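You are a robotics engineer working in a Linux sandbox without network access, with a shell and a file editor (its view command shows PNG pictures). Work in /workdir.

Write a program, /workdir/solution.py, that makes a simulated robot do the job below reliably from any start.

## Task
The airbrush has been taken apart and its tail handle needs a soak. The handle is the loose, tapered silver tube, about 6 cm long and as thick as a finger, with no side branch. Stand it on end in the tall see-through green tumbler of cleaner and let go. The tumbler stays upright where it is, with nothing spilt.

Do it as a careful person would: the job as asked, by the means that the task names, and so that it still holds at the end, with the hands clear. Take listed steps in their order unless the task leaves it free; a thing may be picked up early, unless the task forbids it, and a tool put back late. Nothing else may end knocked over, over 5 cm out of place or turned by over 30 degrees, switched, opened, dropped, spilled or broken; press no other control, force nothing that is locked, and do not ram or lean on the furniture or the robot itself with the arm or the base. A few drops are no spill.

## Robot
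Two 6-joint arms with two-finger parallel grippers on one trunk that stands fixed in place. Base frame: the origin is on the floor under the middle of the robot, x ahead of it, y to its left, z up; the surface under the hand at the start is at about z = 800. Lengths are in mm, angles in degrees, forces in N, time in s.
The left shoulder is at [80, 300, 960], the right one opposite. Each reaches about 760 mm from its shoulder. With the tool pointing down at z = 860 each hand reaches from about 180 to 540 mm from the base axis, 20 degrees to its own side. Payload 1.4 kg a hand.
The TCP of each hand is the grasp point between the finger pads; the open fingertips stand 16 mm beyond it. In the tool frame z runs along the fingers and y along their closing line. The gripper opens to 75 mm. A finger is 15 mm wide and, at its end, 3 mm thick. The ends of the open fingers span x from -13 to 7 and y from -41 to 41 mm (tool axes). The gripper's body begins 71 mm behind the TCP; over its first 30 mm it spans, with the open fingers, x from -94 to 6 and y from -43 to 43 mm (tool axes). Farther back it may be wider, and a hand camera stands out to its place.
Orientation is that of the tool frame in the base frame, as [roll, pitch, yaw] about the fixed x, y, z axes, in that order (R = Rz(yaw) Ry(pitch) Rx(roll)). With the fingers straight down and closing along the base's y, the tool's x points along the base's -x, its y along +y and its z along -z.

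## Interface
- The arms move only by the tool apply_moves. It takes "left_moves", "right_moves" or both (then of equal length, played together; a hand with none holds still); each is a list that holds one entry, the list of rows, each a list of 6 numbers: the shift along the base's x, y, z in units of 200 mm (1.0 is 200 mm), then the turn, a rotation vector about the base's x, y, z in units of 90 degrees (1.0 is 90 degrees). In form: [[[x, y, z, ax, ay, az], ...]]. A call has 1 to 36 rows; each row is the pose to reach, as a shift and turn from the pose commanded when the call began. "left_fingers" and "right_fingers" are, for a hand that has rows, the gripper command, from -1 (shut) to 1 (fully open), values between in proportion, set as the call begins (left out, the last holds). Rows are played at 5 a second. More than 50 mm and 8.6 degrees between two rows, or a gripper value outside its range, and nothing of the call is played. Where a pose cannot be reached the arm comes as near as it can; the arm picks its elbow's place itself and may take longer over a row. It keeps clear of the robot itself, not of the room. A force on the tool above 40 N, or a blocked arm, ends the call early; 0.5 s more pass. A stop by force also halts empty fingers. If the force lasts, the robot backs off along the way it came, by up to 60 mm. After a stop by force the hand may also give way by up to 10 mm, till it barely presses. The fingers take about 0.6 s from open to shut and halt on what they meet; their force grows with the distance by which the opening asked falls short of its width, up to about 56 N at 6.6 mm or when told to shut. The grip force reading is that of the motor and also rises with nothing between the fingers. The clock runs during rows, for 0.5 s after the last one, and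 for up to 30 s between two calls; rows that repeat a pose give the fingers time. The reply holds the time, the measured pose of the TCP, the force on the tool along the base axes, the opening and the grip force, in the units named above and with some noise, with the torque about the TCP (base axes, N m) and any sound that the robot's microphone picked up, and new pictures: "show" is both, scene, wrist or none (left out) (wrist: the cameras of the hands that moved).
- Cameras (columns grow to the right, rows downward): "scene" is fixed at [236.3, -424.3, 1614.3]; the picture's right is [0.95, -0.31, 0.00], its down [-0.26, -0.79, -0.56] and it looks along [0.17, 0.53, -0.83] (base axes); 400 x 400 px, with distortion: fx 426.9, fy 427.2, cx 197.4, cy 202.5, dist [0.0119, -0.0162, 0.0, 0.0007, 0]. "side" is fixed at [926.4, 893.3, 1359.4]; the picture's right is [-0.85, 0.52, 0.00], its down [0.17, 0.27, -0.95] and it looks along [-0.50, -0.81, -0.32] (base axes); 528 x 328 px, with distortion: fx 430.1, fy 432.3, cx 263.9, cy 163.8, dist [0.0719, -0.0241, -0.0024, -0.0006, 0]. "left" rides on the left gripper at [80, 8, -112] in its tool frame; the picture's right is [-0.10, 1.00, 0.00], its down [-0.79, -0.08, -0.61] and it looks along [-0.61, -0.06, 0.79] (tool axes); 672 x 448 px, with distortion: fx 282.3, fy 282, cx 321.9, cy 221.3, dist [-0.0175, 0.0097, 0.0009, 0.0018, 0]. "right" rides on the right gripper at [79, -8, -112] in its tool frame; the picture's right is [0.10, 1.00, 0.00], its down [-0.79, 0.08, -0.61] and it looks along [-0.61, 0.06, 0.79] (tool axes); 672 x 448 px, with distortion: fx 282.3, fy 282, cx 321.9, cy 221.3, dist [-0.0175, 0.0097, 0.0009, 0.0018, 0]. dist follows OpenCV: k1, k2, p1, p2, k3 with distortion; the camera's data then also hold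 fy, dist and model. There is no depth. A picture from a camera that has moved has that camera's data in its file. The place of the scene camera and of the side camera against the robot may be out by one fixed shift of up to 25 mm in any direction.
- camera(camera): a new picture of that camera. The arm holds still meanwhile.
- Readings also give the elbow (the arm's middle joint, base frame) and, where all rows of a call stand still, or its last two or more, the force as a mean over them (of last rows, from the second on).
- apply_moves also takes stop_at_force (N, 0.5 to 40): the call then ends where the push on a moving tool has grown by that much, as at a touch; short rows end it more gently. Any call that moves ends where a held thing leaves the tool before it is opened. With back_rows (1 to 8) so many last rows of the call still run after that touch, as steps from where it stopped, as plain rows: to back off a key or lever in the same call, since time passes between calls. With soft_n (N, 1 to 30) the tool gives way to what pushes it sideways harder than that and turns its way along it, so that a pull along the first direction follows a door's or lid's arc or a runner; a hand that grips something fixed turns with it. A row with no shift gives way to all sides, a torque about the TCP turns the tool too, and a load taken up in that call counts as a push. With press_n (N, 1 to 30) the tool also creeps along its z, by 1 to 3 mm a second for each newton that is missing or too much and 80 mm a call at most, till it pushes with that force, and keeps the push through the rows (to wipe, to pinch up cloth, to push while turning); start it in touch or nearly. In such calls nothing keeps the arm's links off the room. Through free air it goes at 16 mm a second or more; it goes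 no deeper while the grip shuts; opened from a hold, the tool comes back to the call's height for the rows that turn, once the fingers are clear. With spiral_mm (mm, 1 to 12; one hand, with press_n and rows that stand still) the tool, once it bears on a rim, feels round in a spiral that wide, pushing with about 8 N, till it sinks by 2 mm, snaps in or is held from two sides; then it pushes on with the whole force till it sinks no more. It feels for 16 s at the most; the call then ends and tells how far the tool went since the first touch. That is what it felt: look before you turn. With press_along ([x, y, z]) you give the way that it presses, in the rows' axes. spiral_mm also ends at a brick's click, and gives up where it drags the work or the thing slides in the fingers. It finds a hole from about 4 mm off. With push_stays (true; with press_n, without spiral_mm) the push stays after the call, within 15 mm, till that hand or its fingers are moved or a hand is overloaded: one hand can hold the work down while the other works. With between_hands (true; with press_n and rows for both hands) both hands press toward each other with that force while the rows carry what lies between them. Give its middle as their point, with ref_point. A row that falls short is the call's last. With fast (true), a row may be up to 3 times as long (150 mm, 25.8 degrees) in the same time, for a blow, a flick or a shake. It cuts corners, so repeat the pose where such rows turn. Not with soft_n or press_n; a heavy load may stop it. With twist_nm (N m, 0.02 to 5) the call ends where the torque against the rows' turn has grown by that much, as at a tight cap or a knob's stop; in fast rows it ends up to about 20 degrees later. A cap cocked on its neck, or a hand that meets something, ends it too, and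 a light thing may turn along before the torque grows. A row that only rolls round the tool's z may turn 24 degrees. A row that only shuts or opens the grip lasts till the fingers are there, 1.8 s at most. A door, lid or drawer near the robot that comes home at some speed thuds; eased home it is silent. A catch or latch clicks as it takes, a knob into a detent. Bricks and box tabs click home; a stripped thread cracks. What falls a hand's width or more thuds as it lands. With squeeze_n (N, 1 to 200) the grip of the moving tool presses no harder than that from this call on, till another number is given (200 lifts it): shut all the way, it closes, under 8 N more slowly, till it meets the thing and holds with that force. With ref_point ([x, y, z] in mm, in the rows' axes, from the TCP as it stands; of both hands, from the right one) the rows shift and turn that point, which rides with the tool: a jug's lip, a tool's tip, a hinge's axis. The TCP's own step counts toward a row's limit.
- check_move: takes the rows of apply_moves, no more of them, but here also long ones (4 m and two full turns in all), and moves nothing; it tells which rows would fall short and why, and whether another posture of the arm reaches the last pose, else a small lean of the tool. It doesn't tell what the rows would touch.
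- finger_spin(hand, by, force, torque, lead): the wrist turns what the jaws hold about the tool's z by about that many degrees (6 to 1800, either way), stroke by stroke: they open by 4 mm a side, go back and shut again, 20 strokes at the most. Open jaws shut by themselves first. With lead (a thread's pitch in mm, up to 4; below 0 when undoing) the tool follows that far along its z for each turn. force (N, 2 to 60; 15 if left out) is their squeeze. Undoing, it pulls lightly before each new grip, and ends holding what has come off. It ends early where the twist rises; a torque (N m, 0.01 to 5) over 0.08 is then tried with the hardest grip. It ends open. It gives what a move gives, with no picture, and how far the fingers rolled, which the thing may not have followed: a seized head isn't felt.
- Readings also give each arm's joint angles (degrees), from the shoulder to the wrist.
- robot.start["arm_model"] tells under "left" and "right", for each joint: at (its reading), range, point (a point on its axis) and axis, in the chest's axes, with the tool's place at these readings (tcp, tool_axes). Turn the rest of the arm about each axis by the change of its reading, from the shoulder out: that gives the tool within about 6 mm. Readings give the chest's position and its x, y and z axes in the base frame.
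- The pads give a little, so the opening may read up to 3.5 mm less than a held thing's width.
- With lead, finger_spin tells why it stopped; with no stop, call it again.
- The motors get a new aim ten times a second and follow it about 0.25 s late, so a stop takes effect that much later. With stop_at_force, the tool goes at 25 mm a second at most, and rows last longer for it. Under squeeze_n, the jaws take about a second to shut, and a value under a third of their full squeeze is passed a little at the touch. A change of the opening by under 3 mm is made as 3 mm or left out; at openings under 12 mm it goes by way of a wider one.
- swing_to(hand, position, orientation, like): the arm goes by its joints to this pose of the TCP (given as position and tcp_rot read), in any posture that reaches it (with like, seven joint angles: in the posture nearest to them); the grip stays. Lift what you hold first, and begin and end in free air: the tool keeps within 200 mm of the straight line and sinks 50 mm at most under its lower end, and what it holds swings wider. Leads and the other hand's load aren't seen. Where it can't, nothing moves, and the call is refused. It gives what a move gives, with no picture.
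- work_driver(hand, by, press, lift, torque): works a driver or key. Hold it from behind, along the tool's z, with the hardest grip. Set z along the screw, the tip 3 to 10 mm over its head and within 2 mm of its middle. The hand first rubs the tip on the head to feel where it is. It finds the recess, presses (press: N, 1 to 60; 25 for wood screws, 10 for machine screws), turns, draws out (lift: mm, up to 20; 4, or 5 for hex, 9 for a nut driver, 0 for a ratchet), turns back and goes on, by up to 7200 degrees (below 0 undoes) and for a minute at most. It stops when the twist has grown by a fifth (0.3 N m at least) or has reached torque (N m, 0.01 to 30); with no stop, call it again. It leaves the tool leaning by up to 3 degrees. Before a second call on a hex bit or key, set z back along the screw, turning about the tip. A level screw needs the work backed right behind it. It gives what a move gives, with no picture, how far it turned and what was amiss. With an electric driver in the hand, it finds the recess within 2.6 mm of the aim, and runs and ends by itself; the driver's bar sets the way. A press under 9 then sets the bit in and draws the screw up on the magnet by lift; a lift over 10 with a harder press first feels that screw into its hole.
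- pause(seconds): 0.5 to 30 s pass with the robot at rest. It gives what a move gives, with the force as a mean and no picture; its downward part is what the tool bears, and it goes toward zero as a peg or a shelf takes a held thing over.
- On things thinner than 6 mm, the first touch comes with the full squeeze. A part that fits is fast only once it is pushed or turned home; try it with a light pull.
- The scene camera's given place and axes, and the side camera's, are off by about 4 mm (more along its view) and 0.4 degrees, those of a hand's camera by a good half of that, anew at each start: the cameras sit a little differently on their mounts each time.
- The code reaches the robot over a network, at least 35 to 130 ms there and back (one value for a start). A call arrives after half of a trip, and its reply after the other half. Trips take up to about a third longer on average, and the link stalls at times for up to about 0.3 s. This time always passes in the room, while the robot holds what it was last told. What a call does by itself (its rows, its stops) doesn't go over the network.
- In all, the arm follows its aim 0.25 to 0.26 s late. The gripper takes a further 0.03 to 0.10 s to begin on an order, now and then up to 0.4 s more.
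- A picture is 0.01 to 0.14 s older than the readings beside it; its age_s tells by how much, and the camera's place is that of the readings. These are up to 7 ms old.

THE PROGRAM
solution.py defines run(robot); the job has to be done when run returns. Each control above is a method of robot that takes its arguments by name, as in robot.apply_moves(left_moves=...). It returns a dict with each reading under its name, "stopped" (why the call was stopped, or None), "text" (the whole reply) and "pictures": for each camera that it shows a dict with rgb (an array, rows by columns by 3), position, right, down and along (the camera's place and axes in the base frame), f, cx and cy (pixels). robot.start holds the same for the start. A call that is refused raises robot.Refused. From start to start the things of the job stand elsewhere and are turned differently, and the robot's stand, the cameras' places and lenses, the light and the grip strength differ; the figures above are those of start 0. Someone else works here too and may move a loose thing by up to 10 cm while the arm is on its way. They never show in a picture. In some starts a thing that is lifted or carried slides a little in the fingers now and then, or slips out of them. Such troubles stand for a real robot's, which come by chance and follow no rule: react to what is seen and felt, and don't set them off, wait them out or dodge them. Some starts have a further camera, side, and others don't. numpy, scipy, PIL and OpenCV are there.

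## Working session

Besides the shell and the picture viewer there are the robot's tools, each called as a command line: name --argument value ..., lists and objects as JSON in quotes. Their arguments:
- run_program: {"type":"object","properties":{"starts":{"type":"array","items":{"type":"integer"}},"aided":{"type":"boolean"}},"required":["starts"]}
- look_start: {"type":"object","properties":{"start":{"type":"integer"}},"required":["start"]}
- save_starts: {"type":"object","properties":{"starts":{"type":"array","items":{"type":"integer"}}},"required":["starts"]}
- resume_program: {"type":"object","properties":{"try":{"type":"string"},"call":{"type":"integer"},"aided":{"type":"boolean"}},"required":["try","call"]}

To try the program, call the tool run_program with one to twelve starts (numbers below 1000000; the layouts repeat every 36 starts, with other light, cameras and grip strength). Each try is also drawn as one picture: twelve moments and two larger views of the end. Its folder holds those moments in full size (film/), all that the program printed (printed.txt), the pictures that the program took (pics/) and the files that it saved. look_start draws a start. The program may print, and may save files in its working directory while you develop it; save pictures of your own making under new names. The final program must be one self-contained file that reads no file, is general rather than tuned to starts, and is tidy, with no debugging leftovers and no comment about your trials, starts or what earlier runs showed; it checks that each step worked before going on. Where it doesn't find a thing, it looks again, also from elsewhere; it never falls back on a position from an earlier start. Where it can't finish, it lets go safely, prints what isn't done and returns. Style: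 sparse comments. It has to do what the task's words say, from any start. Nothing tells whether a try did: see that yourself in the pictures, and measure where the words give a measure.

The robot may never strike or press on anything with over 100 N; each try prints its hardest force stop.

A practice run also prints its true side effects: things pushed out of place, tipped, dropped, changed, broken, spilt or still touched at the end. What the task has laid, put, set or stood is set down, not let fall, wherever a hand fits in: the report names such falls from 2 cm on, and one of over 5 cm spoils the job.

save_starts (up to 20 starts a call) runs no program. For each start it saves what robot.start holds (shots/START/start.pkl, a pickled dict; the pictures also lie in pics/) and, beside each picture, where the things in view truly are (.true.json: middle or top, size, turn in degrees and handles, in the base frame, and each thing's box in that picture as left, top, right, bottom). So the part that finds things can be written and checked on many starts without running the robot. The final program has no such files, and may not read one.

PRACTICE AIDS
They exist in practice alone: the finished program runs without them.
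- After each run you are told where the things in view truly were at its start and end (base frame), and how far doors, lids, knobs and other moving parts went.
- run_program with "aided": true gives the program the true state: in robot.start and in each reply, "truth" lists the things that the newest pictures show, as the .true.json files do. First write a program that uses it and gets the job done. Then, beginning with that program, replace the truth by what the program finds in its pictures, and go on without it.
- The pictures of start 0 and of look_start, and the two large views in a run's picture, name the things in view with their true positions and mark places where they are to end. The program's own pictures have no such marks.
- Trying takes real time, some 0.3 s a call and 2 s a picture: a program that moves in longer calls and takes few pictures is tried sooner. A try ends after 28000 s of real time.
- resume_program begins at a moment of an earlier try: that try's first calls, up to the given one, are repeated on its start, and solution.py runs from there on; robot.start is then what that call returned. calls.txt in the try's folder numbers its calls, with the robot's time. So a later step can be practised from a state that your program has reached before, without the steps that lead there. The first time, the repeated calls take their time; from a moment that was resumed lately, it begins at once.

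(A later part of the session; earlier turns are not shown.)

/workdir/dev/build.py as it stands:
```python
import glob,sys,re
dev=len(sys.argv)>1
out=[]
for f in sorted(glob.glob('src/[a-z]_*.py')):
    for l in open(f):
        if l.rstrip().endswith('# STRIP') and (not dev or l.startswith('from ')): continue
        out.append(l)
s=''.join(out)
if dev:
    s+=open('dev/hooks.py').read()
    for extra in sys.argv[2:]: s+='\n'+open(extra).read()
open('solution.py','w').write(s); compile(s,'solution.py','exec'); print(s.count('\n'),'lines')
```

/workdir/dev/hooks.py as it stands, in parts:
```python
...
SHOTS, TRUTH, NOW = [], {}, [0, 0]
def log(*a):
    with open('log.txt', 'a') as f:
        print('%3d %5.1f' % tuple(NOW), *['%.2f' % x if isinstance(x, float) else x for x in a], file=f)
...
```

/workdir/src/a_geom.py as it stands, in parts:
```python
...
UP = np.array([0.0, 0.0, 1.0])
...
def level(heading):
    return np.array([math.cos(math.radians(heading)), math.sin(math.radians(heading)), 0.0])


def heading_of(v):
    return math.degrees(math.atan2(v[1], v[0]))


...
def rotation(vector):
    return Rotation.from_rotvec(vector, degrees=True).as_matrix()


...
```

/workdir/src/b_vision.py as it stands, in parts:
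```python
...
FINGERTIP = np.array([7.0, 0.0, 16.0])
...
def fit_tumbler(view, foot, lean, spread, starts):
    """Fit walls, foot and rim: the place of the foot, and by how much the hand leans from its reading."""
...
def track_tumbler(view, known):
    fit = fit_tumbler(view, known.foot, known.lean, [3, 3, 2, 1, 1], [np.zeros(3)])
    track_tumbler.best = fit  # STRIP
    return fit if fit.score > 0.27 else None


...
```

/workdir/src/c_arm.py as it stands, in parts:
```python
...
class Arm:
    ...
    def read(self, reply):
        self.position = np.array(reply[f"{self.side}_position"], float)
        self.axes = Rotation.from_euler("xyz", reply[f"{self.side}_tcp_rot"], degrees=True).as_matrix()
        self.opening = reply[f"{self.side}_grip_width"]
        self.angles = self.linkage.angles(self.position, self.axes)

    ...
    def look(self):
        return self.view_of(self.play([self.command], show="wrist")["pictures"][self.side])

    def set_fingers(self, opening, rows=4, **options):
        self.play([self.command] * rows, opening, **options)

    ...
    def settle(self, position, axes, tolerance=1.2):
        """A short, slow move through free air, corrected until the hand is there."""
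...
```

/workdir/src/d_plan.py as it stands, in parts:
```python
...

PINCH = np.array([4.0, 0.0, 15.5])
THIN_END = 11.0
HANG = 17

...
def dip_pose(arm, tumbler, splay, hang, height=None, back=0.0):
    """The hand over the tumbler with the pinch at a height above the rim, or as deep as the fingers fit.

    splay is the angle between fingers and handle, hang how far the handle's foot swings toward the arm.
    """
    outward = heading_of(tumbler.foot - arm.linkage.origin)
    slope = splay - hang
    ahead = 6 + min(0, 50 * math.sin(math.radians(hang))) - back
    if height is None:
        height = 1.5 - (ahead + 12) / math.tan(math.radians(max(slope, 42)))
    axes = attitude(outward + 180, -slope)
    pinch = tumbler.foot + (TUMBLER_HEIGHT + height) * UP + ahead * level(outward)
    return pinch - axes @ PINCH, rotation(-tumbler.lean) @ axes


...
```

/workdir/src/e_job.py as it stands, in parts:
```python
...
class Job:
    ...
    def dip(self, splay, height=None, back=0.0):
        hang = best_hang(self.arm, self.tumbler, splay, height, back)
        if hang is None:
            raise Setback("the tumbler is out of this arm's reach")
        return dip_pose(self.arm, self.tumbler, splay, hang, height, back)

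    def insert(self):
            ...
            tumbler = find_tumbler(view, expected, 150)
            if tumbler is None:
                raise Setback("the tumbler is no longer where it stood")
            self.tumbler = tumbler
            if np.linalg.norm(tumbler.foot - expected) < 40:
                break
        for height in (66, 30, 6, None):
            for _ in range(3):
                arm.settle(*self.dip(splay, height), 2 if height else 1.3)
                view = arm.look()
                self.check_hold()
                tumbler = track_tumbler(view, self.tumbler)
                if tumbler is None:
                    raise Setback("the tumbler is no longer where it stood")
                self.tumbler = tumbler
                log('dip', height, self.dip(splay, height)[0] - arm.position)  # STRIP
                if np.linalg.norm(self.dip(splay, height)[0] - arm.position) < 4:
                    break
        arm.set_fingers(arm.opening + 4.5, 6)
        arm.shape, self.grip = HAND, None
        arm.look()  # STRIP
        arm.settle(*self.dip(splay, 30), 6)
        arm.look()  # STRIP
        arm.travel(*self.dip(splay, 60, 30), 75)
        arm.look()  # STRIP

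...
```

run_program --starts '[2,4]' --aided true

```text
start 2: the program ran to its end; ended at 608 s after 431 calls; force stops 0; side effects: none; picture: runs/010_start2/film.png
truly, at the start (base frame, mm): airbrush handle middle [580.0, -106.0, 805.0], turned 0.0 degrees; rinse tumbler middle [446.0, 0.0, 846.0], turned -85.0 degrees; top drawer middle [568.0, -450.0, 537.0], slid to 0.0 (shut 0.0, open 315.0); air valve middle [786.0, 169.0, 806.0], turned 51.0 degrees; spring guide middle [806.0, 153.0, 805.0], turned 9.0 degrees; needle case middle [834.0, 245.0, 808.0], turned 69.0 degrees
truly, at the end (base frame, mm): airbrush handle middle [580.0, -106.0, 805.0], turned 0.0 degrees; rinse tumbler middle [446.0, 0.0, 846.0], turned -85.0 degrees; wooden clay tool middle [824.0, -99.0, 805.0], turned -94.0 degrees; sculpting spatula middle [839.0, -127.0, 802.0], turned -84.0 degrees; steel pick middle [831.0, -117.0, 803.0], turned -85.0 degrees; small cleaning brush middle [774.0, -17.0, 803.0], turned -51.0 degrees; big cleaning brush middle [789.0, -30.0, 804.0], turned -4.0 degrees; pliers handle middle [854.0, -148.0, 806.0], turned to -0.0 degrees (shut 0.0, open 28.0); pliers middle [847.0, -163.0, 805.0], turned -73.0 degrees; blue paintbrush middle [839.0, -36.0, 803.0], turned -58.0 degrees; small plastic cup middle [817.0, 48.0, 816.0], turned -90.0 degrees; paper scrap middle [892.0, -86.0, 801.0], its own corners [[881.0, -73.0, 800.0], [881.0, -96.0, 801.0], [905.0, -98.0, 801.0], [899.0, -82.0, 800.0]], 100% lying open; makeup sponge middle [888.0, -54.0, 806.0]; paper towel middle [825.0, 69.0, 803.0], its own corners [[700.0, 206.0, 800.0], [697.0, -48.0, 800.0], [949.0, -77.0, 800.0], [944.0, 190.0, 833.0]], 100%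 lying open; torn rag middle [912.0, -86.0, 812.0], its own corners [[923.0, -72.0, 801.0], [887.0, -85.0, 803.0], [905.0, -101.0, 812.0], [928.0, -67.0, 802.0]], 43% lying open; airbrush body middle [806.0, 103.0, 808.0], turned 101.0 degrees
truly, parts that move: top drawer slides from 0 (shut) to 315 (open) mm: 0 at the start, 0 to 0 on the way, 0 at the end; pliers handle turns from 0 (shut) to 28 (open) degrees: -0 at the start, -0 to -0 on the way, -0 at the end

start 4: the program ran to its end; ended at 615 s after 431 calls; force stops 0; side effects: none; picture: runs/010_start4/film.png
truly, at the start (base frame, mm): airbrush handle middle [580.0, -106.0, 805.0], turned 0.0 degrees; rinse tumbler middle [478.0, 61.0, 846.0], turned 131.0 degrees; top drawer middle [568.0, -450.0, 537.0], slid to 0.0 (shut 0.0, open 315.0); air valve middle [786.0, 169.0, 806.0], turned 51.0 degrees; needle case middle [834.0, 245.0, 808.0], turned 69.0 degrees
truly, at the end (base frame, mm): airbrush handle middle [580.0, -106.0, 805.0], turned 0.0 degrees; rinse tumbler middle [478.0, 61.0, 846.0], turned 131.0 degrees; wooden clay tool middle [824.0, -99.0, 805.0], turned -94.0 degrees; sculpting spatula middle [839.0, -127.0, 802.0], turned -84.0 degrees; steel pick middle [831.0, -117.0, 803.0], turned -85.0 degrees; small cleaning brush middle [774.0, -17.0, 803.0], turned -51.0 degrees; big cleaning brush middle [789.0, -30.0, 804.0], turned -4.0 degrees; pliers handle middle [854.0, -148.0, 806.0], turned to -0.0 degrees (shut 0.0, open 28.0); pliers middle [847.0, -163.0, 805.0], turned -73.0 degrees; blue paintbrush middle [839.0, -36.0, 803.0], turned -58.0 degrees; small plastic cup middle [817.0, 48.0, 816.0], turned -90.0 degrees; paper scrap middle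 [892.0, -86.0, 801.0], its own corners [[881.0, -73.0, 800.0], [881.0, -96.0, 801.0], [905.0, -98.0, 801.0], [899.0, -82.0, 800.0]], 100% lying open; makeup sponge middle [888.0, -54.0, 806.0]; paper towel middle [825.0, 69.0, 803.0], its own corners [[700.0, 206.0, 800.0], [697.0, -48.0, 800.0], [949.0, -77.0, 800.0], [944.0, 190.0, 833.0]], 100% lying open; torn rag middle [912.0, -86.0, 812.0], its own corners [[923.0, -72.0, 801.0], [887.0, -85.0, 803.0], [905.0, -101.0, 812.0], [928.0, -67.0, 802.0]], 43% lying open; top drawer middle [568.0, -450.0, 537.0], slid to 0.0 (shut 0.0, open 315.0)
truly, parts that move: top drawer slides from 0 (shut) to 315 (open) mm: 0 at the start, 0 to 0 on the way, 0 at the end; pliers handle turns from 0 (shut) to 28 (open) degrees: -0 at the start, -0 to -0 on the way, -0 at the end
```

```bash
cd /workdir && grep -h RESULT runs/010*/log.txt
```

```text
 44  54.5 RESULT A [2.2 1.2 1.3] [4.7 2.1 4.4] [0.0 0.0 0.0 0.0 0.0 0.0]
 87 105.5 RESULT B [2.7 2.3 1.6] [4.5 4.2 4.6] [ 0.6 -3.2 -2.7  0.7  1.6 -0.4]
130 156.4 RESULT C [2.3 1.9 1.6] [5.3 4.4 2.7] [ 0.4 -4.4 -2.7  1.5 -1.0 -1.7]
173 240.9 RESULT D [2.0 1.8 1.2] [5.7 3.7 2.8] [ 0.8 -1.8 -1.1 -1.3 -1.2 -0.3]
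216 300.3 RESULT E [2.2 1.9 1.2] [3.7 3.3 1.8] [ 0.7 -2.1 -3.1  2.2  1.2 -0.3]
259 355.5 RESULT A [1.4 1.5 1.0] [4.3 3.6 2.0] [0.0 0.0 0.0 0.0 0.0 0.0]
302 408.4 RESULT B [2.7 2.5 1.8] [5.8 4.7 4.5] [ 0.7 -3.1  0.2 -1.8 -0.5  1.0]
345 461.0 RESULT C [2.0 1.8 1.3] [4.1 2.9 2.3] [ 0.8 -3.8 -2.3  1.5 -1.3  0.1]
388 546.8 RESULT D [2.4 1.7 1.5] [3.9 3.0 3.1] [ 0.0 -3.2  0.3 -0.7 -1.0 -0.7]
431 607.5 RESULT E [2.0 1.5 1.2] [3.5 3.0 2.3] [ 0.3  0.4 -3.7  1.7 -2.7 -0.3]
 44  56.6 RESULT A [1.7 1.8 1.6] [4.3 4.2 5.0] [0.0 0.0 0.0 0.0 0.0 0.0]
 87 108.7 RESULT B [2.7 2.0 1.6] [5.0 3.1 3.3] [ 0.3 -2.1 -3.6  2.5 -0.7  0.8]
130 160.6 RESULT C [2.2 1.7 1.4] [5.9 3.0 2.2] [ 0.9 -2.0 -5.0  3.4  0.6 -0.2]
173 246.0 RESULT D [2.0 1.7 1.1] [3.6 3.1 1.7] [ 1.1 -2.7 -1.7  0.5  0.9  1.4]
216 306.2 RESULT E [2.1 1.6 1.5] [4.8 2.4 2.6] [-0.4 -2.3 -0.7 -1.2 -0.3  0.5]
259 360.9 RESULT A [1.3 1.2 1.3] [3.7 2.2 2.0] [0.0 0.0 0.0 0.0 0.0 0.0]
302 414.0 RESULT B [2.5 1.7 1.4] [4.2 3.8 2.0] [ 0.5 -3.7  1.3 -1.0 -0.1  2.1]
345 467.2 RESULT C [2.2 1.8 1.9] [4.4 3.3 4.7] [-0.0 -0.7  1.2 -2.6  0.0  0.6]
388 553.8 RESULT D [1.8 1.3 1.5] [4.0 2.9 4.7] [-0.3 -2.0  0.7  0.2 -0.0  1.3]
431 615.3 RESULT E [2.1 1.8 1.3] [4.0 3.4 2.1] [ 1.4 -2.6  0.1 -0.6 -0.4  2.1]
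```

```bash
cd /workdir && python3 - <<'E'
s=open('src/d_plan.py').read()
s=s.replace("PINCH = np.array([4.0, 0.0, 15.5])","PINCH = np.array([-1.0, 0.0, 16.0])").replace("THIN_END = 11.0","THIN_END = 13.0").replace("HANG = 17","HANG = 19")
s=s.replace("ahead = 6 + min(0, 50 * math.sin(math.radians(hang))) - back","ahead = min(10, 6 + 50 * math.sin(math.radians(hang))) - back")
s=s.replace("height = 1.5 - (ahead + 12) / math.tan(math.radians(max(slope, 42)))","c, s, _ = level(max(slope, 44))\n        height = ((FINGERTIP - PINCH)[0] - (ahead + 12) * c) / s")
open('src/d_plan.py','w').write(s)
s=open('src/b_vision.py').read()
s=s.replace("[3, 3, 2, 1, 1]","[6, 6, 3, 2, 2]")
open('src/b_vision.py','w').write(s)
s=open('src/e_job.py').read()
s=s.replace("2 if height else 1.3","2.5 if height else 1.5")
s=s.replace("        arm.set_fingers(arm.opening + 4.5, 6)\n","        probe(self, splay)  # STRIP\n        arm.set_fingers(arm.opening + 4.5, 6)\n")
open('src/e_job.py','w').write(s)
E
echo "def probe(job, splay): pass" >> dev/hooks.py
cat > dev/x8.py <<'E'
def probe(job,splay):
    a=job.arm; p,R=job.dip(splay); h=heading_of(job.tumbler.foot-a.linkage.origin); u,v=level(h),level(h+90); B=np.array([u,v,UP])
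    t0=np.array(TRUTH['rinse tumbler']['centre'])
    for d in (0*u,14*u,-8*u,-3*u,-3*u+14*v,-3*u-8*v,-3*u):
        if d.any(): a.settle(p+d,R,1.5)
        view=a.look(); t=fit_tumbler(view,job.tumbler.foot,job.tumbler.lean,[20,20,3,1,1],[0*d,d*.5]); job.tumbler=t
        A,T=(np.array(TRUTH[n]['centre']) for n in('airbrush handle','rinse tumbler'))
        log('RESULT',B@d,'handle-tumbler',B@(A-T),'tilt',TRUTH['airbrush handle']['tilt'],'moved',B@(T-t0),TRUTH['rinse tumbler']['tilt'],'pinch seen',B@(a.position+rotation(t.lean)@a.axes@PINCH-t.foot-92*UP),a.opening)
E
python3 dev/build.py dev dev/x8.py
```

```text
950 lines
```

run_program --starts '[2,5]' --aided true

```text
start 2: the program ran to its end; ended at 95 s after 55 calls; force stops 0; side effects: none; picture: runs/011_start2/film.png
truly, at the start (base frame, mm): airbrush handle middle [580.0, -106.0, 805.0], turned 0.0 degrees; rinse tumbler middle [446.0, 0.0, 846.0], turned -85.0 degrees; top drawer middle [568.0, -450.0, 537.0], slid to 0.0 (shut 0.0, open 315.0); air valve middle [786.0, 169.0, 806.0], turned 51.0 degrees; spring guide middle [806.0, 153.0, 805.0], turned 9.0 degrees; needle case middle [834.0, 245.0, 808.0], turned 69.0 degrees
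truly, at the end (base frame, mm): airbrush handle middle [451.0, 3.0, 835.0], turned 131.0 degrees; rinse tumbler middle [446.0, 0.0, 846.0], turned -85.0 degrees
truly, parts that move: top drawer slides from 0 (shut) to 315 (open) mm: 0 at the start, 0 to 0 on the way, 0 at the end; pliers handle turns from 0 (shut) to 28 (open) degrees: -0 at the start, -0 to -0 on the way, -0 at the end

start 5: the program ran to its end; ended at 103 s after 61 calls; force stops 0; side effects: none; picture: runs/011_start5/film.png
truly, at the start (base frame, mm): airbrush handle middle [530.0, -56.0, 805.0], turned 0.0 degrees; rinse tumbler middle [435.0, -2.0, 846.0], turned 105.0 degrees; air valve middle [736.0, 219.0, 806.0], turned 51.0 degrees; top drawer middle [518.0, -400.0, 537.0], slid to 0.0 (shut 0.0, open 315.0); needle case middle [784.0, 295.0, 808.0], turned 69.0 degrees; airbrush body middle [756.0, 153.0, 808.0], turned 101.0 degrees; needle guide middle [779.0, 211.0, 803.0], turned -174.0 degrees; blank toy head middle [730.0, -535.0, 914.0], turned -90.0 degrees; blank vinyl toy middle [730.0, -535.0, 855.0], turned -90.0 degrees; needle spring middle [792.0, 203.0, 803.0], turned 8.0 degrees; turntable plate middle [730.0, -535.0, 819.0], turned to 0.0 degrees (shut 0.0, open 360.0); painting turntable middle [730.0, -535.0, 807.0], turned -90.0 degrees; airbrush trigger middle [808.0, 232.0, 807.0], turned -90.0 degrees; nozzle head middle [803.0, 203.0, 804.0], turned -169.0 degrees; small plastic cup middle [767.0, 98.0, 816.0], turned -90.0 degrees; paper towel middle [775.0, 119.0, 803.0], its own corners [[650.0, 256.0, 800.0], [647.0, 2.0, 800.0], [899.0, -27.0, 800.0], [894.0, 240.0, 833.0]], 100% lying open
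truly, at the end (base frame, mm): airbrush handle middle [439.0, 0.0, 835.0], turned 121.0 degrees; rinse tumbler middle [434.0, -2.0, 846.0], turned 104.0 degrees; blank toy head middle [730.0, -535.0, 914.0], turned -90.0 degrees; blank vinyl toy middle [730.0, -535.0, 855.0], turned -90.0 degrees
truly, parts that move: top drawer slides from 0 (shut) to 315 (open) mm: 0 at the start, 0 to 0 on the way, 0 at the end; turntable plate turns from 0 (shut) to 360 (open) degrees: 0 at the start, 0 to 0 on the way, 0 at the end; pliers handle turns from 0 (shut) to 28 (open) degrees: -0 at the start, -0 to -0 on the way, -0 at the end
```

```bash
cd /workdir && grep -h "RESULT\|miss\|pick/set" runs/011*/log.txt
```

```text
  8  23.5   r pick/settle/follow [ 580.9 -131.0  828.5] w24.7  
 10  25.8   r pick/settle/follow [ 582.6 -125.9  823.4] w24.7  
 11  27.0   r pick/settle/follow [ 577.6 -129.0  817.2] w24.7  
 12  28.5   r pick/settle/follow [ 581.6 -125.8  821.3] w24.7  
 15  32.7 miss -0.58 0.54 0.40
 16  35.7   r pick/set_fingers [ 581.4 -125.4  813.9] w8.4  
 34  66.4 RESULT [0.0 0.0 0.0] handle-tumbler [ 3.0 -1.1 21.0] tilt 16 moved [0.0 0.0 0.0] 0 pinch seen [ 8.5 -0.9 -9.5] 8.40
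 37  69.8 RESULT [14.0  0.0  0.0] handle-tumbler [13.4  0.9 19.0] tilt 16 moved [4.2 0.5 1.0] 5 pinch seen [18.6  0.1 -9.4] 8.40
 39  72.4 RESULT [-8.0 -0.0  0.0] handle-tumbler [-2.2  0.4 21.0] tilt 16 moved [-0.8  0.6  0.0] 1 pinch seen [  3.2   0.4 -10.0] 8.40
 41  74.4 RESULT [-3.0 -0.0  0.0] handle-tumbler [ 2.0  1.0 22.0] tilt 16 moved [0.0 0.0 0.0] 0 pinch seen [ 7.4  0.8 -9.1] 8.40
 43  76.6 RESULT [-3.0 14.0  0.0] handle-tumbler [ 3.0 10.3 20.0] tilt 16 moved [-1.1  3.4  1.0] 4 pinch seen [ 10.1   7.7 -10.7] 8.40
 46  80.2 RESULT [-3.0 -8.0  0.0] handle-tumbler [ 2.1 -5.4 21.0] tilt 16 moved [-0.6 -0.8  0.0] 1 pinch seen [  8.2  -5.8 -10.5] 8.40
 48  82.3 RESULT [-3.0 -0.0  0.0] handle-tumbler [ 1.4  0.2 21.0] tilt 16 moved [0.0 0.0 0.0] 0 pinch seen [ 7.6 -0.1 -9.9] 8.40
  8  22.8   r pick/settle/follow [529.8 -82.6 831.5] w25.2  
 10  25.0   r pick/settle/follow [532.3 -78.6 825.6] w25.2  
 11  26.0   r pick/settle/follow [530.9 -80.8 822.5] w25.2  
 12  27.2   r pick/settle/follow [530.3 -78.8 822.8] w25.2  
 13  28.3   r pick/settle/follow [532.5 -80.2 825.5] w25.2  
 14  29.3   r pick/settle/follow [530.5 -78.8 824.2] w25.2  
 17  33.2 miss -0.70 -2.32 0.79
 18  36.4   r pick/set_fingers [530.4 -78.6 815.5] w8.1  
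 38  71.9 RESULT [0.0 0.0 0.0] handle-tumbler [ 2.8  0.4 22.0] tilt 16 moved [0.0 0.0 0.0] 0 pinch seen [ 7.7  0.2 -7.7] 8.10
 41  75.7 RESULT [14.0  0.0  0.0] handle-tumbler [12.8  0.3 18.0] tilt 18 moved [ 5.0 -0.0  2.0] 6 pinch seen [16.8 -0.8 -9.9] 8.10
 43  78.3 RESULT [-8.0 -0.0  0.0] handle-tumbler [-2.8 -0.4 20.0] tilt 18 moved [-1.4 -0.2  0.0] 1 pinch seen [  3.7  -0.9 -10.4] 8.10
 46  81.5 RESULT [-3.0 -0.0  0.0] handle-tumbler [ 2.2 -0.4 21.0] tilt 18 moved [0.0 0.0 0.0] 0 pinch seen [ 9.1 -0.9 -9.8] 8.10
 49  84.6 RESULT [-3.0 14.0  0.0] handle-tumbler [ 2.3  9.6 18.0] tilt 18 moved [-1.8  2.6  1.0] 3 pinch seen [  8.9   6.9 -11.7] 8.10
 52  88.3 RESULT [-3.0 -8.0  0.0] handle-tumbler [ 3.1 -7.4 19.0] tilt 18 moved [-1.4 -0.2  1.0] 2 pinch seen [  9.3  -6.2 -11.1] 8.10
 54  90.3 RESULT [-3.0 -0.0  0.0] handle-tumbler [ 2.4 -1.8 20.0] tilt 18 moved [-0.8  0.6  0.0] 0 pinch seen [  8.6  -2.4 -10.5] 8.10
```

```bash
cd /workdir && sed -i 's/ahead = min(10, 6 + 50/ahead = min(12, 6 + 50/; s/(ahead + 12) \* c/(ahead + 13) * c/' src/d_plan.py && python3 dev/build.py dev
cat > dev/sum.py <<'E'
import sys,glob,re
for d in sorted(glob.glob('runs/%s*'%sys.argv[1]),key=lambda d:(d[:8],int(d.split('start')[1]))):
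    L=open(d+'/log.txt').read().split('\n'); o=[];last=None;A=R=None
    for l in L:
        if 'choose' in l:
            c=' '.join(l.split()[3:]).replace('.0','')
            if c!=last: o.append(c); last=c
        elif 'pick/set_f' in l or 'grasp/set_f' in l: w=re.search(r' w([\d.-]+)',l)[1]; o.append('W'+w)
        elif 'stopped' in l: o.append('STOP@'+l.split()[0])
        elif re.search('insert|lay_down|pick/follow',l) and 'set_f' not in l and float(re.search(r' w([\d.-]+)',l)[1])<12:
            w2=re.search(r' w([\d.-]+)',l)[1]
            if w2!=w: o.append('w%s@%s'%(w2,l.split()[0])); w=w2
    print(d[5:],L[-2].split()[:2],*o)
E
```

```text
941 lines
```

run_program --starts '[1,3,4,6,7,8,9,10,11,12,13,14]' --aided true

```text
start 1: the program ran to its end; ended at 92 s after 48 calls; force stops 0; side effects: none; picture: runs/012_start1/film.png
truly, at the start (base frame, mm): airbrush handle middle [530.0, -56.0, 805.0], turned 0.0 degrees; rinse tumbler middle [480.0, 172.0, 846.0], turned 164.0 degrees; air valve middle [736.0, 219.0, 806.0], turned 51.0 degrees; spring guide middle [756.0, 203.0, 805.0], turned 9.0 degrees; top drawer middle [518.0, -400.0, 537.0], slid to 0.0 (shut 0.0, open 315.0); airbrush body middle [756.0, 153.0, 808.0], turned 101.0 degrees; needle case middle [784.0, 295.0, 808.0], turned 69.0 degrees; needle guide middle [779.0, 211.0, 803.0], turned -174.0 degrees; blank toy head middle [730.0, -535.0, 914.0], turned -90.0 degrees; blank vinyl toy middle [730.0, -535.0, 855.0], turned -90.0 degrees; turntable plate middle [730.0, -535.0, 819.0], turned to 0.0 degrees (shut 0.0, open 360.0); needle spring middle [792.0, 203.0, 803.0], turned 8.0 degrees; painting turntable middle [730.0, -535.0, 807.0], turned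 -90.0 degrees; airbrush trigger middle [808.0, 232.0, 807.0], turned -90.0 degrees; nozzle head middle [803.0, 203.0, 804.0], turned -169.0 degrees; small plastic cup middle [767.0, 98.0, 816.0], turned -90.0 degrees
truly, at the end (base frame, mm): airbrush handle middle [486.0, 177.0, 835.0], turned 128.0 degrees; rinse tumbler middle [480.0, 172.0, 846.0], turned 164.0 degrees; blank toy head middle [730.0, -535.0, 914.0], turned -90.0 degrees; blank vinyl toy middle [730.0, -535.0, 855.0], turned -90.0 degrees
truly, parts that move: top drawer slides from 0 (shut) to 315 (open) mm: 0 at the start, 0 to 0 on the way, 0 at the end; turntable plate turns from 0 (shut) to 360 (open) degrees: 0 at the start, 0 to 0 on the way, 0 at the end; pliers handle turns from 0 (shut) to 28 (open) degrees: -0 at the start, -0 to -0 on the way, -0 at the end

start 3: the program ran to its end; ended at 83 s after 47 calls; force stops 0; side effects: none; picture: runs/012_start3/film.png
truly, at the start (base frame, mm): airbrush handle middle [530.0, -106.0, 805.0], turned 0.0 degrees; rinse tumbler middle [588.0, -54.0, 846.0], turned -89.0 degrees; air valve middle [736.0, 169.0, 806.0], turned 51.0 degrees; spring guide middle [756.0, 153.0, 805.0], turned 9.0 degrees; needle case middle [784.0, 245.0, 808.0], turned 69.0 degrees; top drawer middle [518.0, -450.0, 537.0], slid to 0.0 (shut 0.0, open 315.0); airbrush body middle [756.0, 103.0, 808.0], turned 101.0 degrees; needle guide middle [779.0, 161.0, 803.0], turned -174.0 degrees; sculpting spatula middle [789.0, -127.0, 802.0], turned -84.0 degrees; airbrush trigger middle [808.0, 182.0, 807.0], turned -90.0 degrees; wooden clay tool middle [774.0, -99.0, 805.0], turned -94.0 degrees; nozzle head middle [803.0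, 153.0, 804.0], turned -169.0 degrees; steel pick middle [781.0, -117.0, 803.0], turned -85.0 degrees; blank toy head middle [730.0, -585.0, 914.0], turned -90.0 degrees; blank vinyl toy middle [730.0, -585.0, 855.0], turned -90.0 degrees; pliers handle middle [804.0, -148.0, 806.0], turned to -0.0 degrees (shut 0.0, open 28.0)
truly, at the end (base frame, mm): airbrush handle middle [592.0, -51.0, 835.0], turned 124.0 degrees; rinse tumbler middle [588.0, -54.0, 846.0], turned -89.0 degrees
truly, parts that move: top drawer slides from 0 (shut) to 315 (open) mm: 0 at the start, 0 to 0 on the way, 0 at the end; pliers handle turns from 0 (shut) to 28 (open) degrees: -0 at the start, -0 to -0 on the way, -0 at the end; turntable plate turns from 0 (shut) to 360 (open) degrees: 0 at the start, 0 to 0 on the way, 0 at the end

start 4: the program ran to its end; ended at 128 s after 65 calls; force stops 0; side effects: none; picture: runs/012_start4/film.png
truly, at the start (base frame, mm): airbrush handle middle [580.0, -106.0, 805.0], turned 0.0 degrees; rinse tumbler middle [478.0, 61.0, 846.0], turned 131.0 degrees; top drawer middle [568.0, -450.0, 537.0], slid to 0.0 (shut 0.0, open 315.0); air valve middle [786.0, 169.0, 806.0], turned 51.0 degrees; needle case middle [834.0, 245.0, 808.0], turned 69.0 degrees
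truly, at the end (base frame, mm): airbrush handle middle [483.0, 65.0, 835.0], turned 145.0 degrees; rinse tumbler middle [478.0, 61.0, 846.0], turned 131.0 degrees
truly, parts that move: top drawer slides from 0 (shut) to 315 (open) mm: 0 at the start, 0 to 0 on the way, 0 at the end; pliers handle turns from 0 (shut) to 28 (open) degrees: -0 at the start, -0 to -0 on the way, -0 at the end
Trying again: the handle lies out of reach.

start 6: the program ran to its end; ended at 78 s after 39 calls; force stops 0; side effects: none; picture: runs/012_start6/film.png
truly, at the start (base frame, mm): airbrush handle middle [530.0, -106.0, 805.0], turned 0.0 degrees; rinse tumbler middle [477.0, -25.0, 846.0], turned -36.0 degrees; air valve middle [736.0, 169.0, 806.0], turned 51.0 degrees; chuck nut middle [764.0, 175.0, 804.0], turned 179.0 degrees; spring guide middle [756.0, 153.0, 805.0], turned 9.0 degrees; needle case middle [784.0, 245.0, 808.0], turned 69.0 degrees; top drawer middle [518.0, -450.0, 537.0], slid to 0.0 (shut 0.0, open 315.0); airbrush body middle [756.0, 103.0, 808.0], turned 101.0 degrees; needle guide middle [779.0, 161.0, 803.0], turned -174.0 degrees; needle spring middle [792.0, 153.0, 803.0], turned 8.0 degrees; airbrush trigger middle [808.0, 182.0, 807.0], turned -90.0 degrees; sculpting spatula middle [789.0, -127.0, 802.0], turned -84.0 degrees; wooden clay tool middle [774.0, -99.0, 805.0], turned -94.0 degrees; nozzle head middle [803.0, 153.0, 804.0], turned -169.0 degrees; steel pick middle [781.0, -117.0, 803.0], turned -85.0 degrees; blank toy head middle [730.0, -585.0, 914.0], turned -90.0 degrees
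truly, at the end (base frame, mm): airbrush handle middle [482.0, -23.0, 835.0], turned 125.0 degrees; rinse tumbler middle [477.0, -25.0, 846.0], turned -36.0 degrees
truly, parts that move: top drawer slides from 0 (shut) to 315 (open) mm: 0 at the start, 0 to 0 on the way, 0 at the end; pliers handle turns from 0 (shut) to 28 (open) degrees: -0 at the start, -0 to -0 on the way, -0 at the end; turntable plate turns from 0 (shut) to 360 (open) degrees: 0 at the start, 0 to 0 on the way, 0 at the end

start 7: the program ran to its end; ended at 297 s after 154 calls; force stops 0; side effects: none; picture: runs/012_start7/film.png
truly, at the start (base frame, mm): airbrush handle middle [530.0, -106.0, 805.0], turned 0.0 degrees; rinse tumbler middle [551.0, 131.0, 846.0], turned 70.0 degrees; air valve middle [736.0, 169.0, 806.0], turned 51.0 degrees; top drawer middle [518.0, -450.0, 537.0], slid to 0.0 (shut 0.0, open 315.0); chuck nut middle [764.0, 175.0, 804.0], turned 179.0 degrees; spring guide middle [756.0, 153.0, 805.0], turned 9.0 degrees; needle case middle [784.0, 245.0, 808.0], turned 69.0 degrees; airbrush body middle [756.0, 103.0, 808.0], turned 101.0 degrees; needle guide middle [779.0, 161.0, 803.0], turned -174.0 degrees; needle spring middle [792.0, 153.0, 803.0], turned 8.0 degrees; sculpting spatula middle [789.0, -127.0, 802.0], turned -84.0 degrees; wooden clay tool middle [774.0, -99.0, 805.0], turned -94.0 degrees; steel pick middle [781.0, -117.0, 803.0], turned -85.0 degrees; airbrush trigger middle [808.0, 182.0, 807.0], turned -90.0 degrees; blank toy head middle [730.0, -585.0, 914.0], turned -90.0 degrees; blank vinyl toy middle [730.0, -585.0, 855.0], turned -90.0 degrees
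truly, at the end (base frame, mm): airbrush handle middle [555.0, 139.0, 835.0], turned 70.0 degrees; rinse tumbler middle [551.0, 135.0, 846.0], turned -154.0 degrees
truly, parts that move: top drawer slides from 0 (shut) to 315 (open) mm: 0 at the start, 0 to 0 on the way, 0 at the end; pliers handle turns from 0 (shut) to 28 (open) degrees: -0 at the start, -0 to -0 on the way, -0 at the end; turntable plate turns from 0 (shut) to 360 (open) degrees: 0 at the start, 0 to 0 on the way, 0 at the end
Trying again: the tumbler is no longer where it stood.
Trying again: the tumbler is no longer where it stood.

start 8: the program ran to its end; ended at 84 s after 45 calls; force stops 0; side effects: none; picture: runs/012_start8/film.png
truly, at the start (base frame, mm): airbrush handle middle [480.0, -56.0, 805.0], turned 0.0 degrees; rinse tumbler middle [443.0, 116.0, 846.0], turned 43.0 degrees; air valve middle [686.0, 219.0, 806.0], turned 51.0 degrees; needle case middle [734.0, 295.0, 808.0], turned 69.0 degrees; airbrush body middle [706.0, 153.0, 808.0], turned 101.0 degrees; needle guide middle [729.0, 211.0, 803.0], turned -174.0 degrees; blank toy head middle [680.0, -535.0, 914.0], turned -90.0 degrees; top drawer middle [468.0, -400.0, 537.0], slid to 0.0 (shut 0.0, open 315.0); blank vinyl toy middle [680.0, -535.0, 855.0], turned -90.0 degrees; needle spring middle [742.0, 203.0, 803.0], turned 8.0 degrees; turntable plate middle [680.0, -535.0, 819.0], turned to 0.0 degrees (shut 0.0, open 360.0); painting turntable middle [680.0, -535.0, 807.0], turned -90.0 degrees; airbrush trigger middle [758.0, 232.0, 807.0], turned -90.0 degrees; nozzle head middle [753.0, 203.0, 804.0], turned -169.0 degrees; small plastic cup middle [717.0, 98.0, 816.0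], turned -90.0 degrees; paper towel middle [725.0, 119.0, 803.0], its own corners [[600.0, 256.0, 800.0], [597.0, 2.0, 800.0], [849.0, -27.0, 800.0], [844.0, 240.0, 833.0]], 100% lying open
truly, at the end (base frame, mm): airbrush handle middle [447.0, 121.0, 835.0], turned 145.0 degrees; rinse tumbler middle [443.0, 116.0, 846.0], turned 43.0 degrees; blank toy head middle [680.0, -535.0, 914.0], turned -90.0 degrees; blank vinyl toy middle [680.0, -535.0, 855.0], turned -90.0 degrees; turntable plate middle [680.0, -535.0, 819.0], turned to 0.0 degrees (shut 0.0, open 360.0); painting turntable middle [680.0, -535.0, 807.0], turned -90.0 degrees; air valve middle [686.0, 219.0, 806.0], turned 51.0 degrees
truly, parts that move: top drawer slides from 0 (shut) to 315 (open) mm: 0 at the start, 0 to 0 on the way, 0 at the end; turntable plate turns from 0 (shut) to 360 (open) degrees: 0 at the start, 0 to 0 on the way, 0 at the end; pliers handle turns from 0 (shut) to 28 (open) degrees: -0 at the start, -0 to -0 on the way, -0 at the end

start 9: the program ran to its end; ended at 147 s after 75 calls; force stops 0; side effects: none; picture: runs/012_start9/film.png
truly, at the start (base frame, mm): airbrush handle middle [530.0, -56.0, 805.0], turned 0.0 degrees; rinse tumbler middle [605.0, 170.0, 846.0], turned -152.0 degrees; air valve middle [736.0, 219.0, 806.0], turned 51.0 degrees; top drawer middle [518.0, -400.0, 537.0], slid to 0.0 (shut 0.0, open 315.0); spring guide middle [756.0, 203.0, 805.0], turned 9.0 degrees; chuck nut middle [764.0, 225.0, 804.0], turned 179.0 degrees; needle case middle [784.0, 295.0, 808.0], turned 69.0 degrees; airbrush body middle [756.0, 153.0, 808.0], turned 101.0 degrees; needle guide middle [779.0, 211.0, 803.0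], turned -174.0 degrees; blank toy head middle [730.0, -535.0, 914.0], turned -90.0 degrees; blank vinyl toy middle [730.0, -535.0, 855.0], turned -90.0 degrees; turntable plate middle [730.0, -535.0, 819.0], turned to 0.0 degrees (shut 0.0, open 360.0); painting turntable middle [730.0, -535.0, 807.0], turned -90.0 degrees; needle spring middle [792.0, 203.0, 803.0], turned 8.0 degrees; airbrush trigger middle [808.0, 232.0, 807.0], turned -90.0 degrees; nozzle head middle [803.0, 203.0, 804.0], turned -169.0 degrees
truly, at the end (base frame, mm): airbrush handle middle [612.0, 169.0, 835.0], turned 59.0 degrees; rinse tumbler middle [605.0, 170.0, 846.0], turned -152.0 degrees; blank toy head middle [730.0, -535.0, 914.0], turned -90.0 degrees; blank vinyl toy middle [730.0, -535.0, 855.0], turned -90.0 degrees
truly, parts that move: top drawer slides from 0 (shut) to 315 (open) mm: 0 at the start, 0 to 0 on the way, 0 at the end; turntable plate turns from 0 (shut) to 360 (open) degrees: 0 at the start, 0 to 0 on the way, 0 at the end; pliers handle turns from 0 (shut) to 28 (open) degrees: -0 at the start, -0 to -0 on the way, -0 at the end

start 10: the program ran to its end; ended at 98 s after 48 calls; force stops 0; side effects: none; picture: runs/012_start10/film.png
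truly, at the start (base frame, mm): airbrush handle middle [530.0, -6.0, 805.0], turned 0.0 degrees; rinse tumbler middle [415.0, 221.0, 846.0], turned 40.0 degrees; air valve middle [736.0, 269.0, 806.0], turned 51.0 degrees; top drawer middle [518.0, -350.0, 537.0], slid to 0.0 (shut 0.0, open 315.0); airbrush body middle [756.0, 203.0, 808.0], turned 101.0 degrees; blank toy head middle [730.0, -485.0, 914.0], turned -90.0 degrees; blank vinyl toy middle [730.0, -485.0, 855.0], turned -90.0 degrees; turntable plate middle [730.0, -485.0, 819.0], turned to 0.0 degrees (shut 0.0, open 360.0); painting turntable middle [730.0, -485.0, 807.0], turned -90.0 degrees; needle guide middle [779.0, 261.0, 803.0], turned -174.0 degrees; needle case middle [784.0, 345.0, 808.0], turned 69.0 degrees; big cleaning brush middle [739.0, 70.0, 804.0], turned -4.0 degrees; small plastic cup middle [767.0, 148.0, 816.0], turned -90.0 degrees; needle spring middle [792.0, 253.0, 803.0], turned 8.0 degrees; paper towel middle [775.0, 169.0, 803.0], its own corners [[650.0, 306.0, 800.0], [647.0, 52.0, 800.0], [899.0, 23.0, 800.0], [894.0, 290.0, 833.0]], 100% lying open; small cleaning brush middle [724.0, 83.0, 803.0], turned -51.0 degrees
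truly, at the end (base frame, mm): airbrush handle middle [418.0, 226.0, 835.0], turned 154.0 degrees; rinse tumbler middle [415.0, 221.0, 846.0], turned 40.0 degrees; blank toy head middle [730.0, -485.0, 914.0], turned -90.0 degrees; blank vinyl toy middle [730.0, -485.0, 855.0], turned -90.0 degrees; turntable plate middle [730.0, -485.0, 819.0], turned to 0.0 degrees (shut 0.0, open 360.0); painting turntable middle [730.0, -485.0, 807.0], turned -90.0 degrees
truly, parts that move: top drawer slides from 0 (shut) to 315 (open) mm: 0 at the start, 0 to 0 on the way, 0 at the end; turntable plate turns from 0 (shut) to 360 (open) degrees: 0 at the start, 0 to 0 on the way, 0 at the end; pliers handle turns from 0 (shut) to 28 (open) degrees: -0 at the start, -0 to -0 on the way, -0 at the end

start 11: the program ran to its end; ended at 90 s after 50 calls; force stops 0; side effects: none; picture: runs/012_start11/film.png
truly, at the start (base frame, mm): airbrush handle middle [480.0, -106.0, 805.0], turned 0.0 degrees; rinse tumbler middle [557.0, -30.0, 846.0], turned 64.0 degrees; air valve middle [686.0, 169.0, 806.0], turned 51.0 degrees; needle case middle [734.0, 245.0, 808.0], turned 69.0 degrees; spring guide middle [706.0, 153.0, 805.0], turned 9.0 degrees; needle guide middle [729.0, 161.0, 803.0], turned -174.0 degrees; airbrush body middle [706.0, 103.0, 808.0], turned 101.0 degrees; airbrush trigger middle [758.0, 182.0, 807.0], turned -90.0 degrees; sculpting spatula middle [739.0, -127.0, 802.0], turned -84.0 degrees; wooden clay tool middle [724.0, -99.0, 805.0], turned -94.0 degrees; nozzle head middle [753.0, 153.0, 804.0], turned -169.0 degrees; steel pick middle [731.0, -117.0, 803.0], turned -85.0 degrees; pliers handle middle [754.0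, -148.0, 806.0], turned to -0.0 degrees (shut 0.0, open 28.0); pliers middle [747.0, -163.0, 805.0], turned -73.0 degrees; blank toy head middle [680.0, -585.0, 914.0], turned -90.0 degrees; blank vinyl toy middle [680.0, -585.0, 855.0], turned -90.0 degrees
truly, at the end (base frame, mm): airbrush handle middle [562.0, -26.0, 835.0], turned 118.0 degrees; rinse tumbler middle [557.0, -30.0, 846.0], turned 64.0 degrees; blank toy head middle [680.0, -585.0, 914.0], turned -90.0 degrees; blank vinyl toy middle [680.0, -585.0, 855.0], turned -90.0 degrees; turntable plate middle [680.0, -585.0, 819.0], turned to 0.0 degrees (shut 0.0, open 360.0); painting turntable middle [680.0, -585.0, 807.0], turned -90.0 degrees; air valve middle [686.0, 169.0, 806.0], turned 51.0 degrees
truly, parts that move: pliers handle turns from 0 (shut) to 28 (open) degrees: -0 at the start, -0 to -0 on the way, -0 at the end; turntable plate turns from 0 (shut) to 360 (open) degrees: 0 at the start, 0 to 0 on the way, 0 at the end

start 12: the program ran to its end; ended at 101 s after 50 calls; force stops 0; side effects: none; picture: runs/012_start12/film.png
truly, at the start (base frame, mm): airbrush handle middle [530.0, -56.0, 805.0], turned 0.0 degrees; rinse tumbler middle [470.0, 67.0, 846.0], turned 52.0 degrees; air valve middle [736.0, 219.0, 806.0], turned 51.0 degrees; top drawer middle [518.0, -400.0, 537.0], slid to 0.0 (shut 0.0, open 315.0); needle case middle [784.0, 295.0, 808.0], turned 69.0 degrees; airbrush body middle [756.0, 153.0, 808.0], turned 101.0 degrees; needle guide middle [779.0, 211.0, 803.0], turned -174.0 degrees; blank toy head middle [730.0, -535.0, 914.0], turned -90.0 degrees; blank vinyl toy middle [730.0, -535.0, 855.0], turned -90.0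 degrees; turntable plate middle [730.0, -535.0, 819.0], turned to 0.0 degrees (shut 0.0, open 360.0); needle spring middle [792.0, 203.0, 803.0], turned 8.0 degrees; needle cap middle [804.0, 218.0, 803.0], turned -90.0 degrees; airbrush trigger middle [808.0, 232.0, 807.0], turned -90.0 degrees; nozzle head middle [803.0, 203.0, 804.0], turned -169.0 degrees; small plastic cup middle [767.0, 98.0, 816.0], turned -90.0 degrees; paper towel middle [775.0, 119.0, 803.0], its own corners [[650.0, 256.0, 800.0], [647.0, 2.0, 800.0], [899.0, -27.0, 800.0], [894.0, 240.0, 833.0]], 100% lying open
truly, at the end (base frame, mm): airbrush handle middle [474.0, 69.0, 834.0], turned 134.0 degrees; rinse tumbler middle [470.0, 67.0, 846.0], turned 51.0 degrees; blank vinyl toy middle [730.0, -535.0, 855.0], turned -90.0 degrees
truly, parts that move: top drawer slides from 0 (shut) to 315 (open) mm: 0 at the start, 0 to 0 on the way, 0 at the end; turntable plate turns from 0 (shut) to 360 (open) degrees: 0 at the start, 0 to 0 on the way, 0 at the end; pliers handle turns from 0 (shut) to 28 (open) degrees: -0 at the start, -0 to -0 on the way, -0 at the end

start 13: the program ran to its end; ended at 193 s after 88 calls; force stops 0; side effects: none; picture: runs/012_start13/film.png
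truly, at the start (base frame, mm): airbrush handle middle [480.0, -6.0, 805.0], turned 0.0 degrees; rinse tumbler middle [478.0, 159.0, 846.0], turned 91.0 degrees; air valve middle [686.0, 269.0, 806.0], turned 51.0 degrees; airbrush body middle [706.0, 203.0, 808.0], turned 101.0 degrees; blank toy head middle [680.0, -485.0, 914.0], turned -90.0 degrees; blank vinyl toy middle [680.0, -485.0, 855.0], turned -90.0 degrees; needle guide middle [729.0, 261.0, 803.0], turned -174.0 degrees; turntable plate middle [680.0, -485.0, 819.0], turned to 0.0 degrees (shut 0.0, open 360.0); needle case middle [734.0, 345.0, 808.0], turned 69.0 degrees; top drawer middle [468.0, -350.0, 537.0], slid to 0.0 (shut 0.0, open 315.0); small plastic cup middle [717.0, 148.0, 816.0], turned -90.0 degrees; big cleaning brush middle [689.0, 70.0, 804.0], turned -4.0 degrees; paper towel middle [725.0, 169.0, 803.0], its own corners [[600.0, 306.0, 800.0], [597.0, 52.0, 800.0], [849.0, 23.0, 800.0], [844.0, 290.0, 833.0]], 100% lying open; small cleaning brush middle [674.0, 83.0, 803.0], turned -51.0 degrees; airbrush needle middle [770.0, 219.0, 801.0], turned 4.0 degrees; blue paintbrush middle [739.0, 64.0, 803.0], turned -58.0 degrees
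truly, at the end (base frame, mm): airbrush handle middle [482.0, 162.0, 835.0], turned 176.0 degrees; rinse tumbler middle [478.0, 159.0, 846.0], turned 91.0 degrees; blank toy head middle [680.0, -485.0, 914.0], turned -90.0 degrees; blank vinyl toy middle [680.0, -485.0, 855.0], turned -90.0 degrees; turntable plate middle [680.0, -485.0, 819.0], turned to 0.0 degrees (shut 0.0, open 360.0); painting turntable middle [680.0, -485.0, 807.0], turned -90.0 degrees; air valve middle [686.0, 269.0, 806.0], turned 51.0 degrees; needle case middle [734.0, 345.0, 808.0], turned 69.0 degrees; airbrush body middle [706.0, 203.0, 808.0], turned 101.0 degrees; needle guide middle [729.0, 261.0, 803.0], turned -174.0 degrees
truly, parts that move: turntable plate turns from 0 (shut) to 360 (open) degrees: 0 at the start, 0 to 0 on the way, 0 at the end; top drawer slides from 0 (shut) to 315 (open) mm: 0 at the start, 0 to 0 on the way, 0 at the end; pliers handle turns from 0 (shut) to 28 (open) degrees: -0 at the start, -0 to -0 on the way, -0 at the end
Trying again: the tumbler is no longer where it stood.

start 14: the program ran to its end; ended at 102 s after 50 calls; force stops 0; side effects: none; picture: runs/012_start14/film.png
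truly, at the start (base frame, mm): airbrush handle middle [530.0, -6.0, 805.0], turned 0.0 degrees; rinse tumbler middle [477.0, 140.0, 846.0], turned -25.0 degrees; air valve middle [736.0, 269.0, 806.0], turned 51.0 degrees; top drawer middle [518.0, -350.0, 537.0], slid to 0.0 (shut 0.0, open 315.0); spring guide middle [756.0, 253.0, 805.0], turned 9.0 degrees; airbrush body middle [756.0, 203.0, 808.0], turned 101.0 degrees; blank toy head middle [730.0, -485.0, 914.0], turned -90.0 degrees; blank vinyl toy middle [730.0, -485.0, 855.0], turned -90.0 degrees; turntable plate middle [730.0, -485.0, 819.0], turned to 0.0 degrees (shut 0.0, open 360.0); needle guide middle [779.0, 261.0, 803.0], turned -174.0 degrees; needle case middle [784.0, 345.0, 808.0], turned 69.0 degrees; needle spring middle [792.0, 253.0, 803.0], turned 8.0 degrees; big cleaning brush middle [739.0, 70.0, 804.0], turned -4.0 degrees; small plastic cup middle [767.0, 148.0, 816.0], turned -90.0 degrees; paper towel middle [775.0, 169.0, 803.0], its own corners [[650.0, 306.0, 800.0], [647.0, 52.0, 800.0], [899.0, 23.0, 800.0], [894.0, 290.0, 833.0]], 100% lying open; nozzle head middle [803.0, 253.0, 804.0], turned -169.0 degrees
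truly, at the end (base frame, mm): airbrush handle middle [482.0, 143.0, 835.0], turned 137.0 degrees; rinse tumbler middle [477.0, 140.0, 846.0], turned -25.0 degrees; blank toy head middle [730.0, -485.0, 914.0], turned -90.0 degrees; blank vinyl toy middle [730.0, -485.0, 855.0], turned -90.0 degrees; turntable plate middle [730.0, -485.0, 819.0], turned to 0.0 degrees (shut 0.0, open 360.0); painting turntable middle [730.0, -485.0, 807.0], turned -90.0 degrees
truly, parts that move: top drawer slides from 0 (shut) to 315 (open) mm: 0 at the start, 0 to 0 on the way, 0 at the end; turntable plate turns from 0 (shut) to 360 (open) degrees: 0 at the start, 0 to 0 on the way, 0 at the end; pliers handle turns from 0 (shut) to 28 (open) degrees: -0 at the start, -0 to -0 on the way, -0 at the end
```

```bash
cd /workdir && python3 dev/sum.py 012
```

```text
012_start1 ['48', '92.3'] right [13 0 28 0] W8.3 w8.0@35
012_start3 ['47', '82.8'] right [13 0 28 0] W8.1
012_start4 ['65', '127.8'] right [13 0 28 0] W8.3 w8.1@38
012_start6 ['39', '77.7'] right [13 0 28 0] W8.4 w8.2@31
012_start7 ['154', '297.0'] right [13 0 28 0] W8.2 w8.1@43 W8.2 w8.1@78 w7.9@81 W8.1 w7.9@114
012_start8 ['45', '84.4'] right [13 0 28 0] W8.2
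012_start9 ['75', '147.4'] right [ 34 180 -20 0] right [34 0 12 0] W10.6 w10.3@24 left [13 -6 28 0] W8.5 w8.3@52 w8.1@67
012_start10 ['48', '97.9'] right [13 0 28 0] W8.5
012_start11 ['50', '89.8'] right [13 0 28 0] W8.4 w8.2@25
012_start12 ['50', '100.8'] right [13 0 28 0] W8.4
012_start13 ['88', '193.2'] right [13 6 28 0] right [13 0 28 0] W8.2 W8.2
012_start14 ['50', '101.9'] right [13 6 28 0] right [13 0 28 0] W8.3
```

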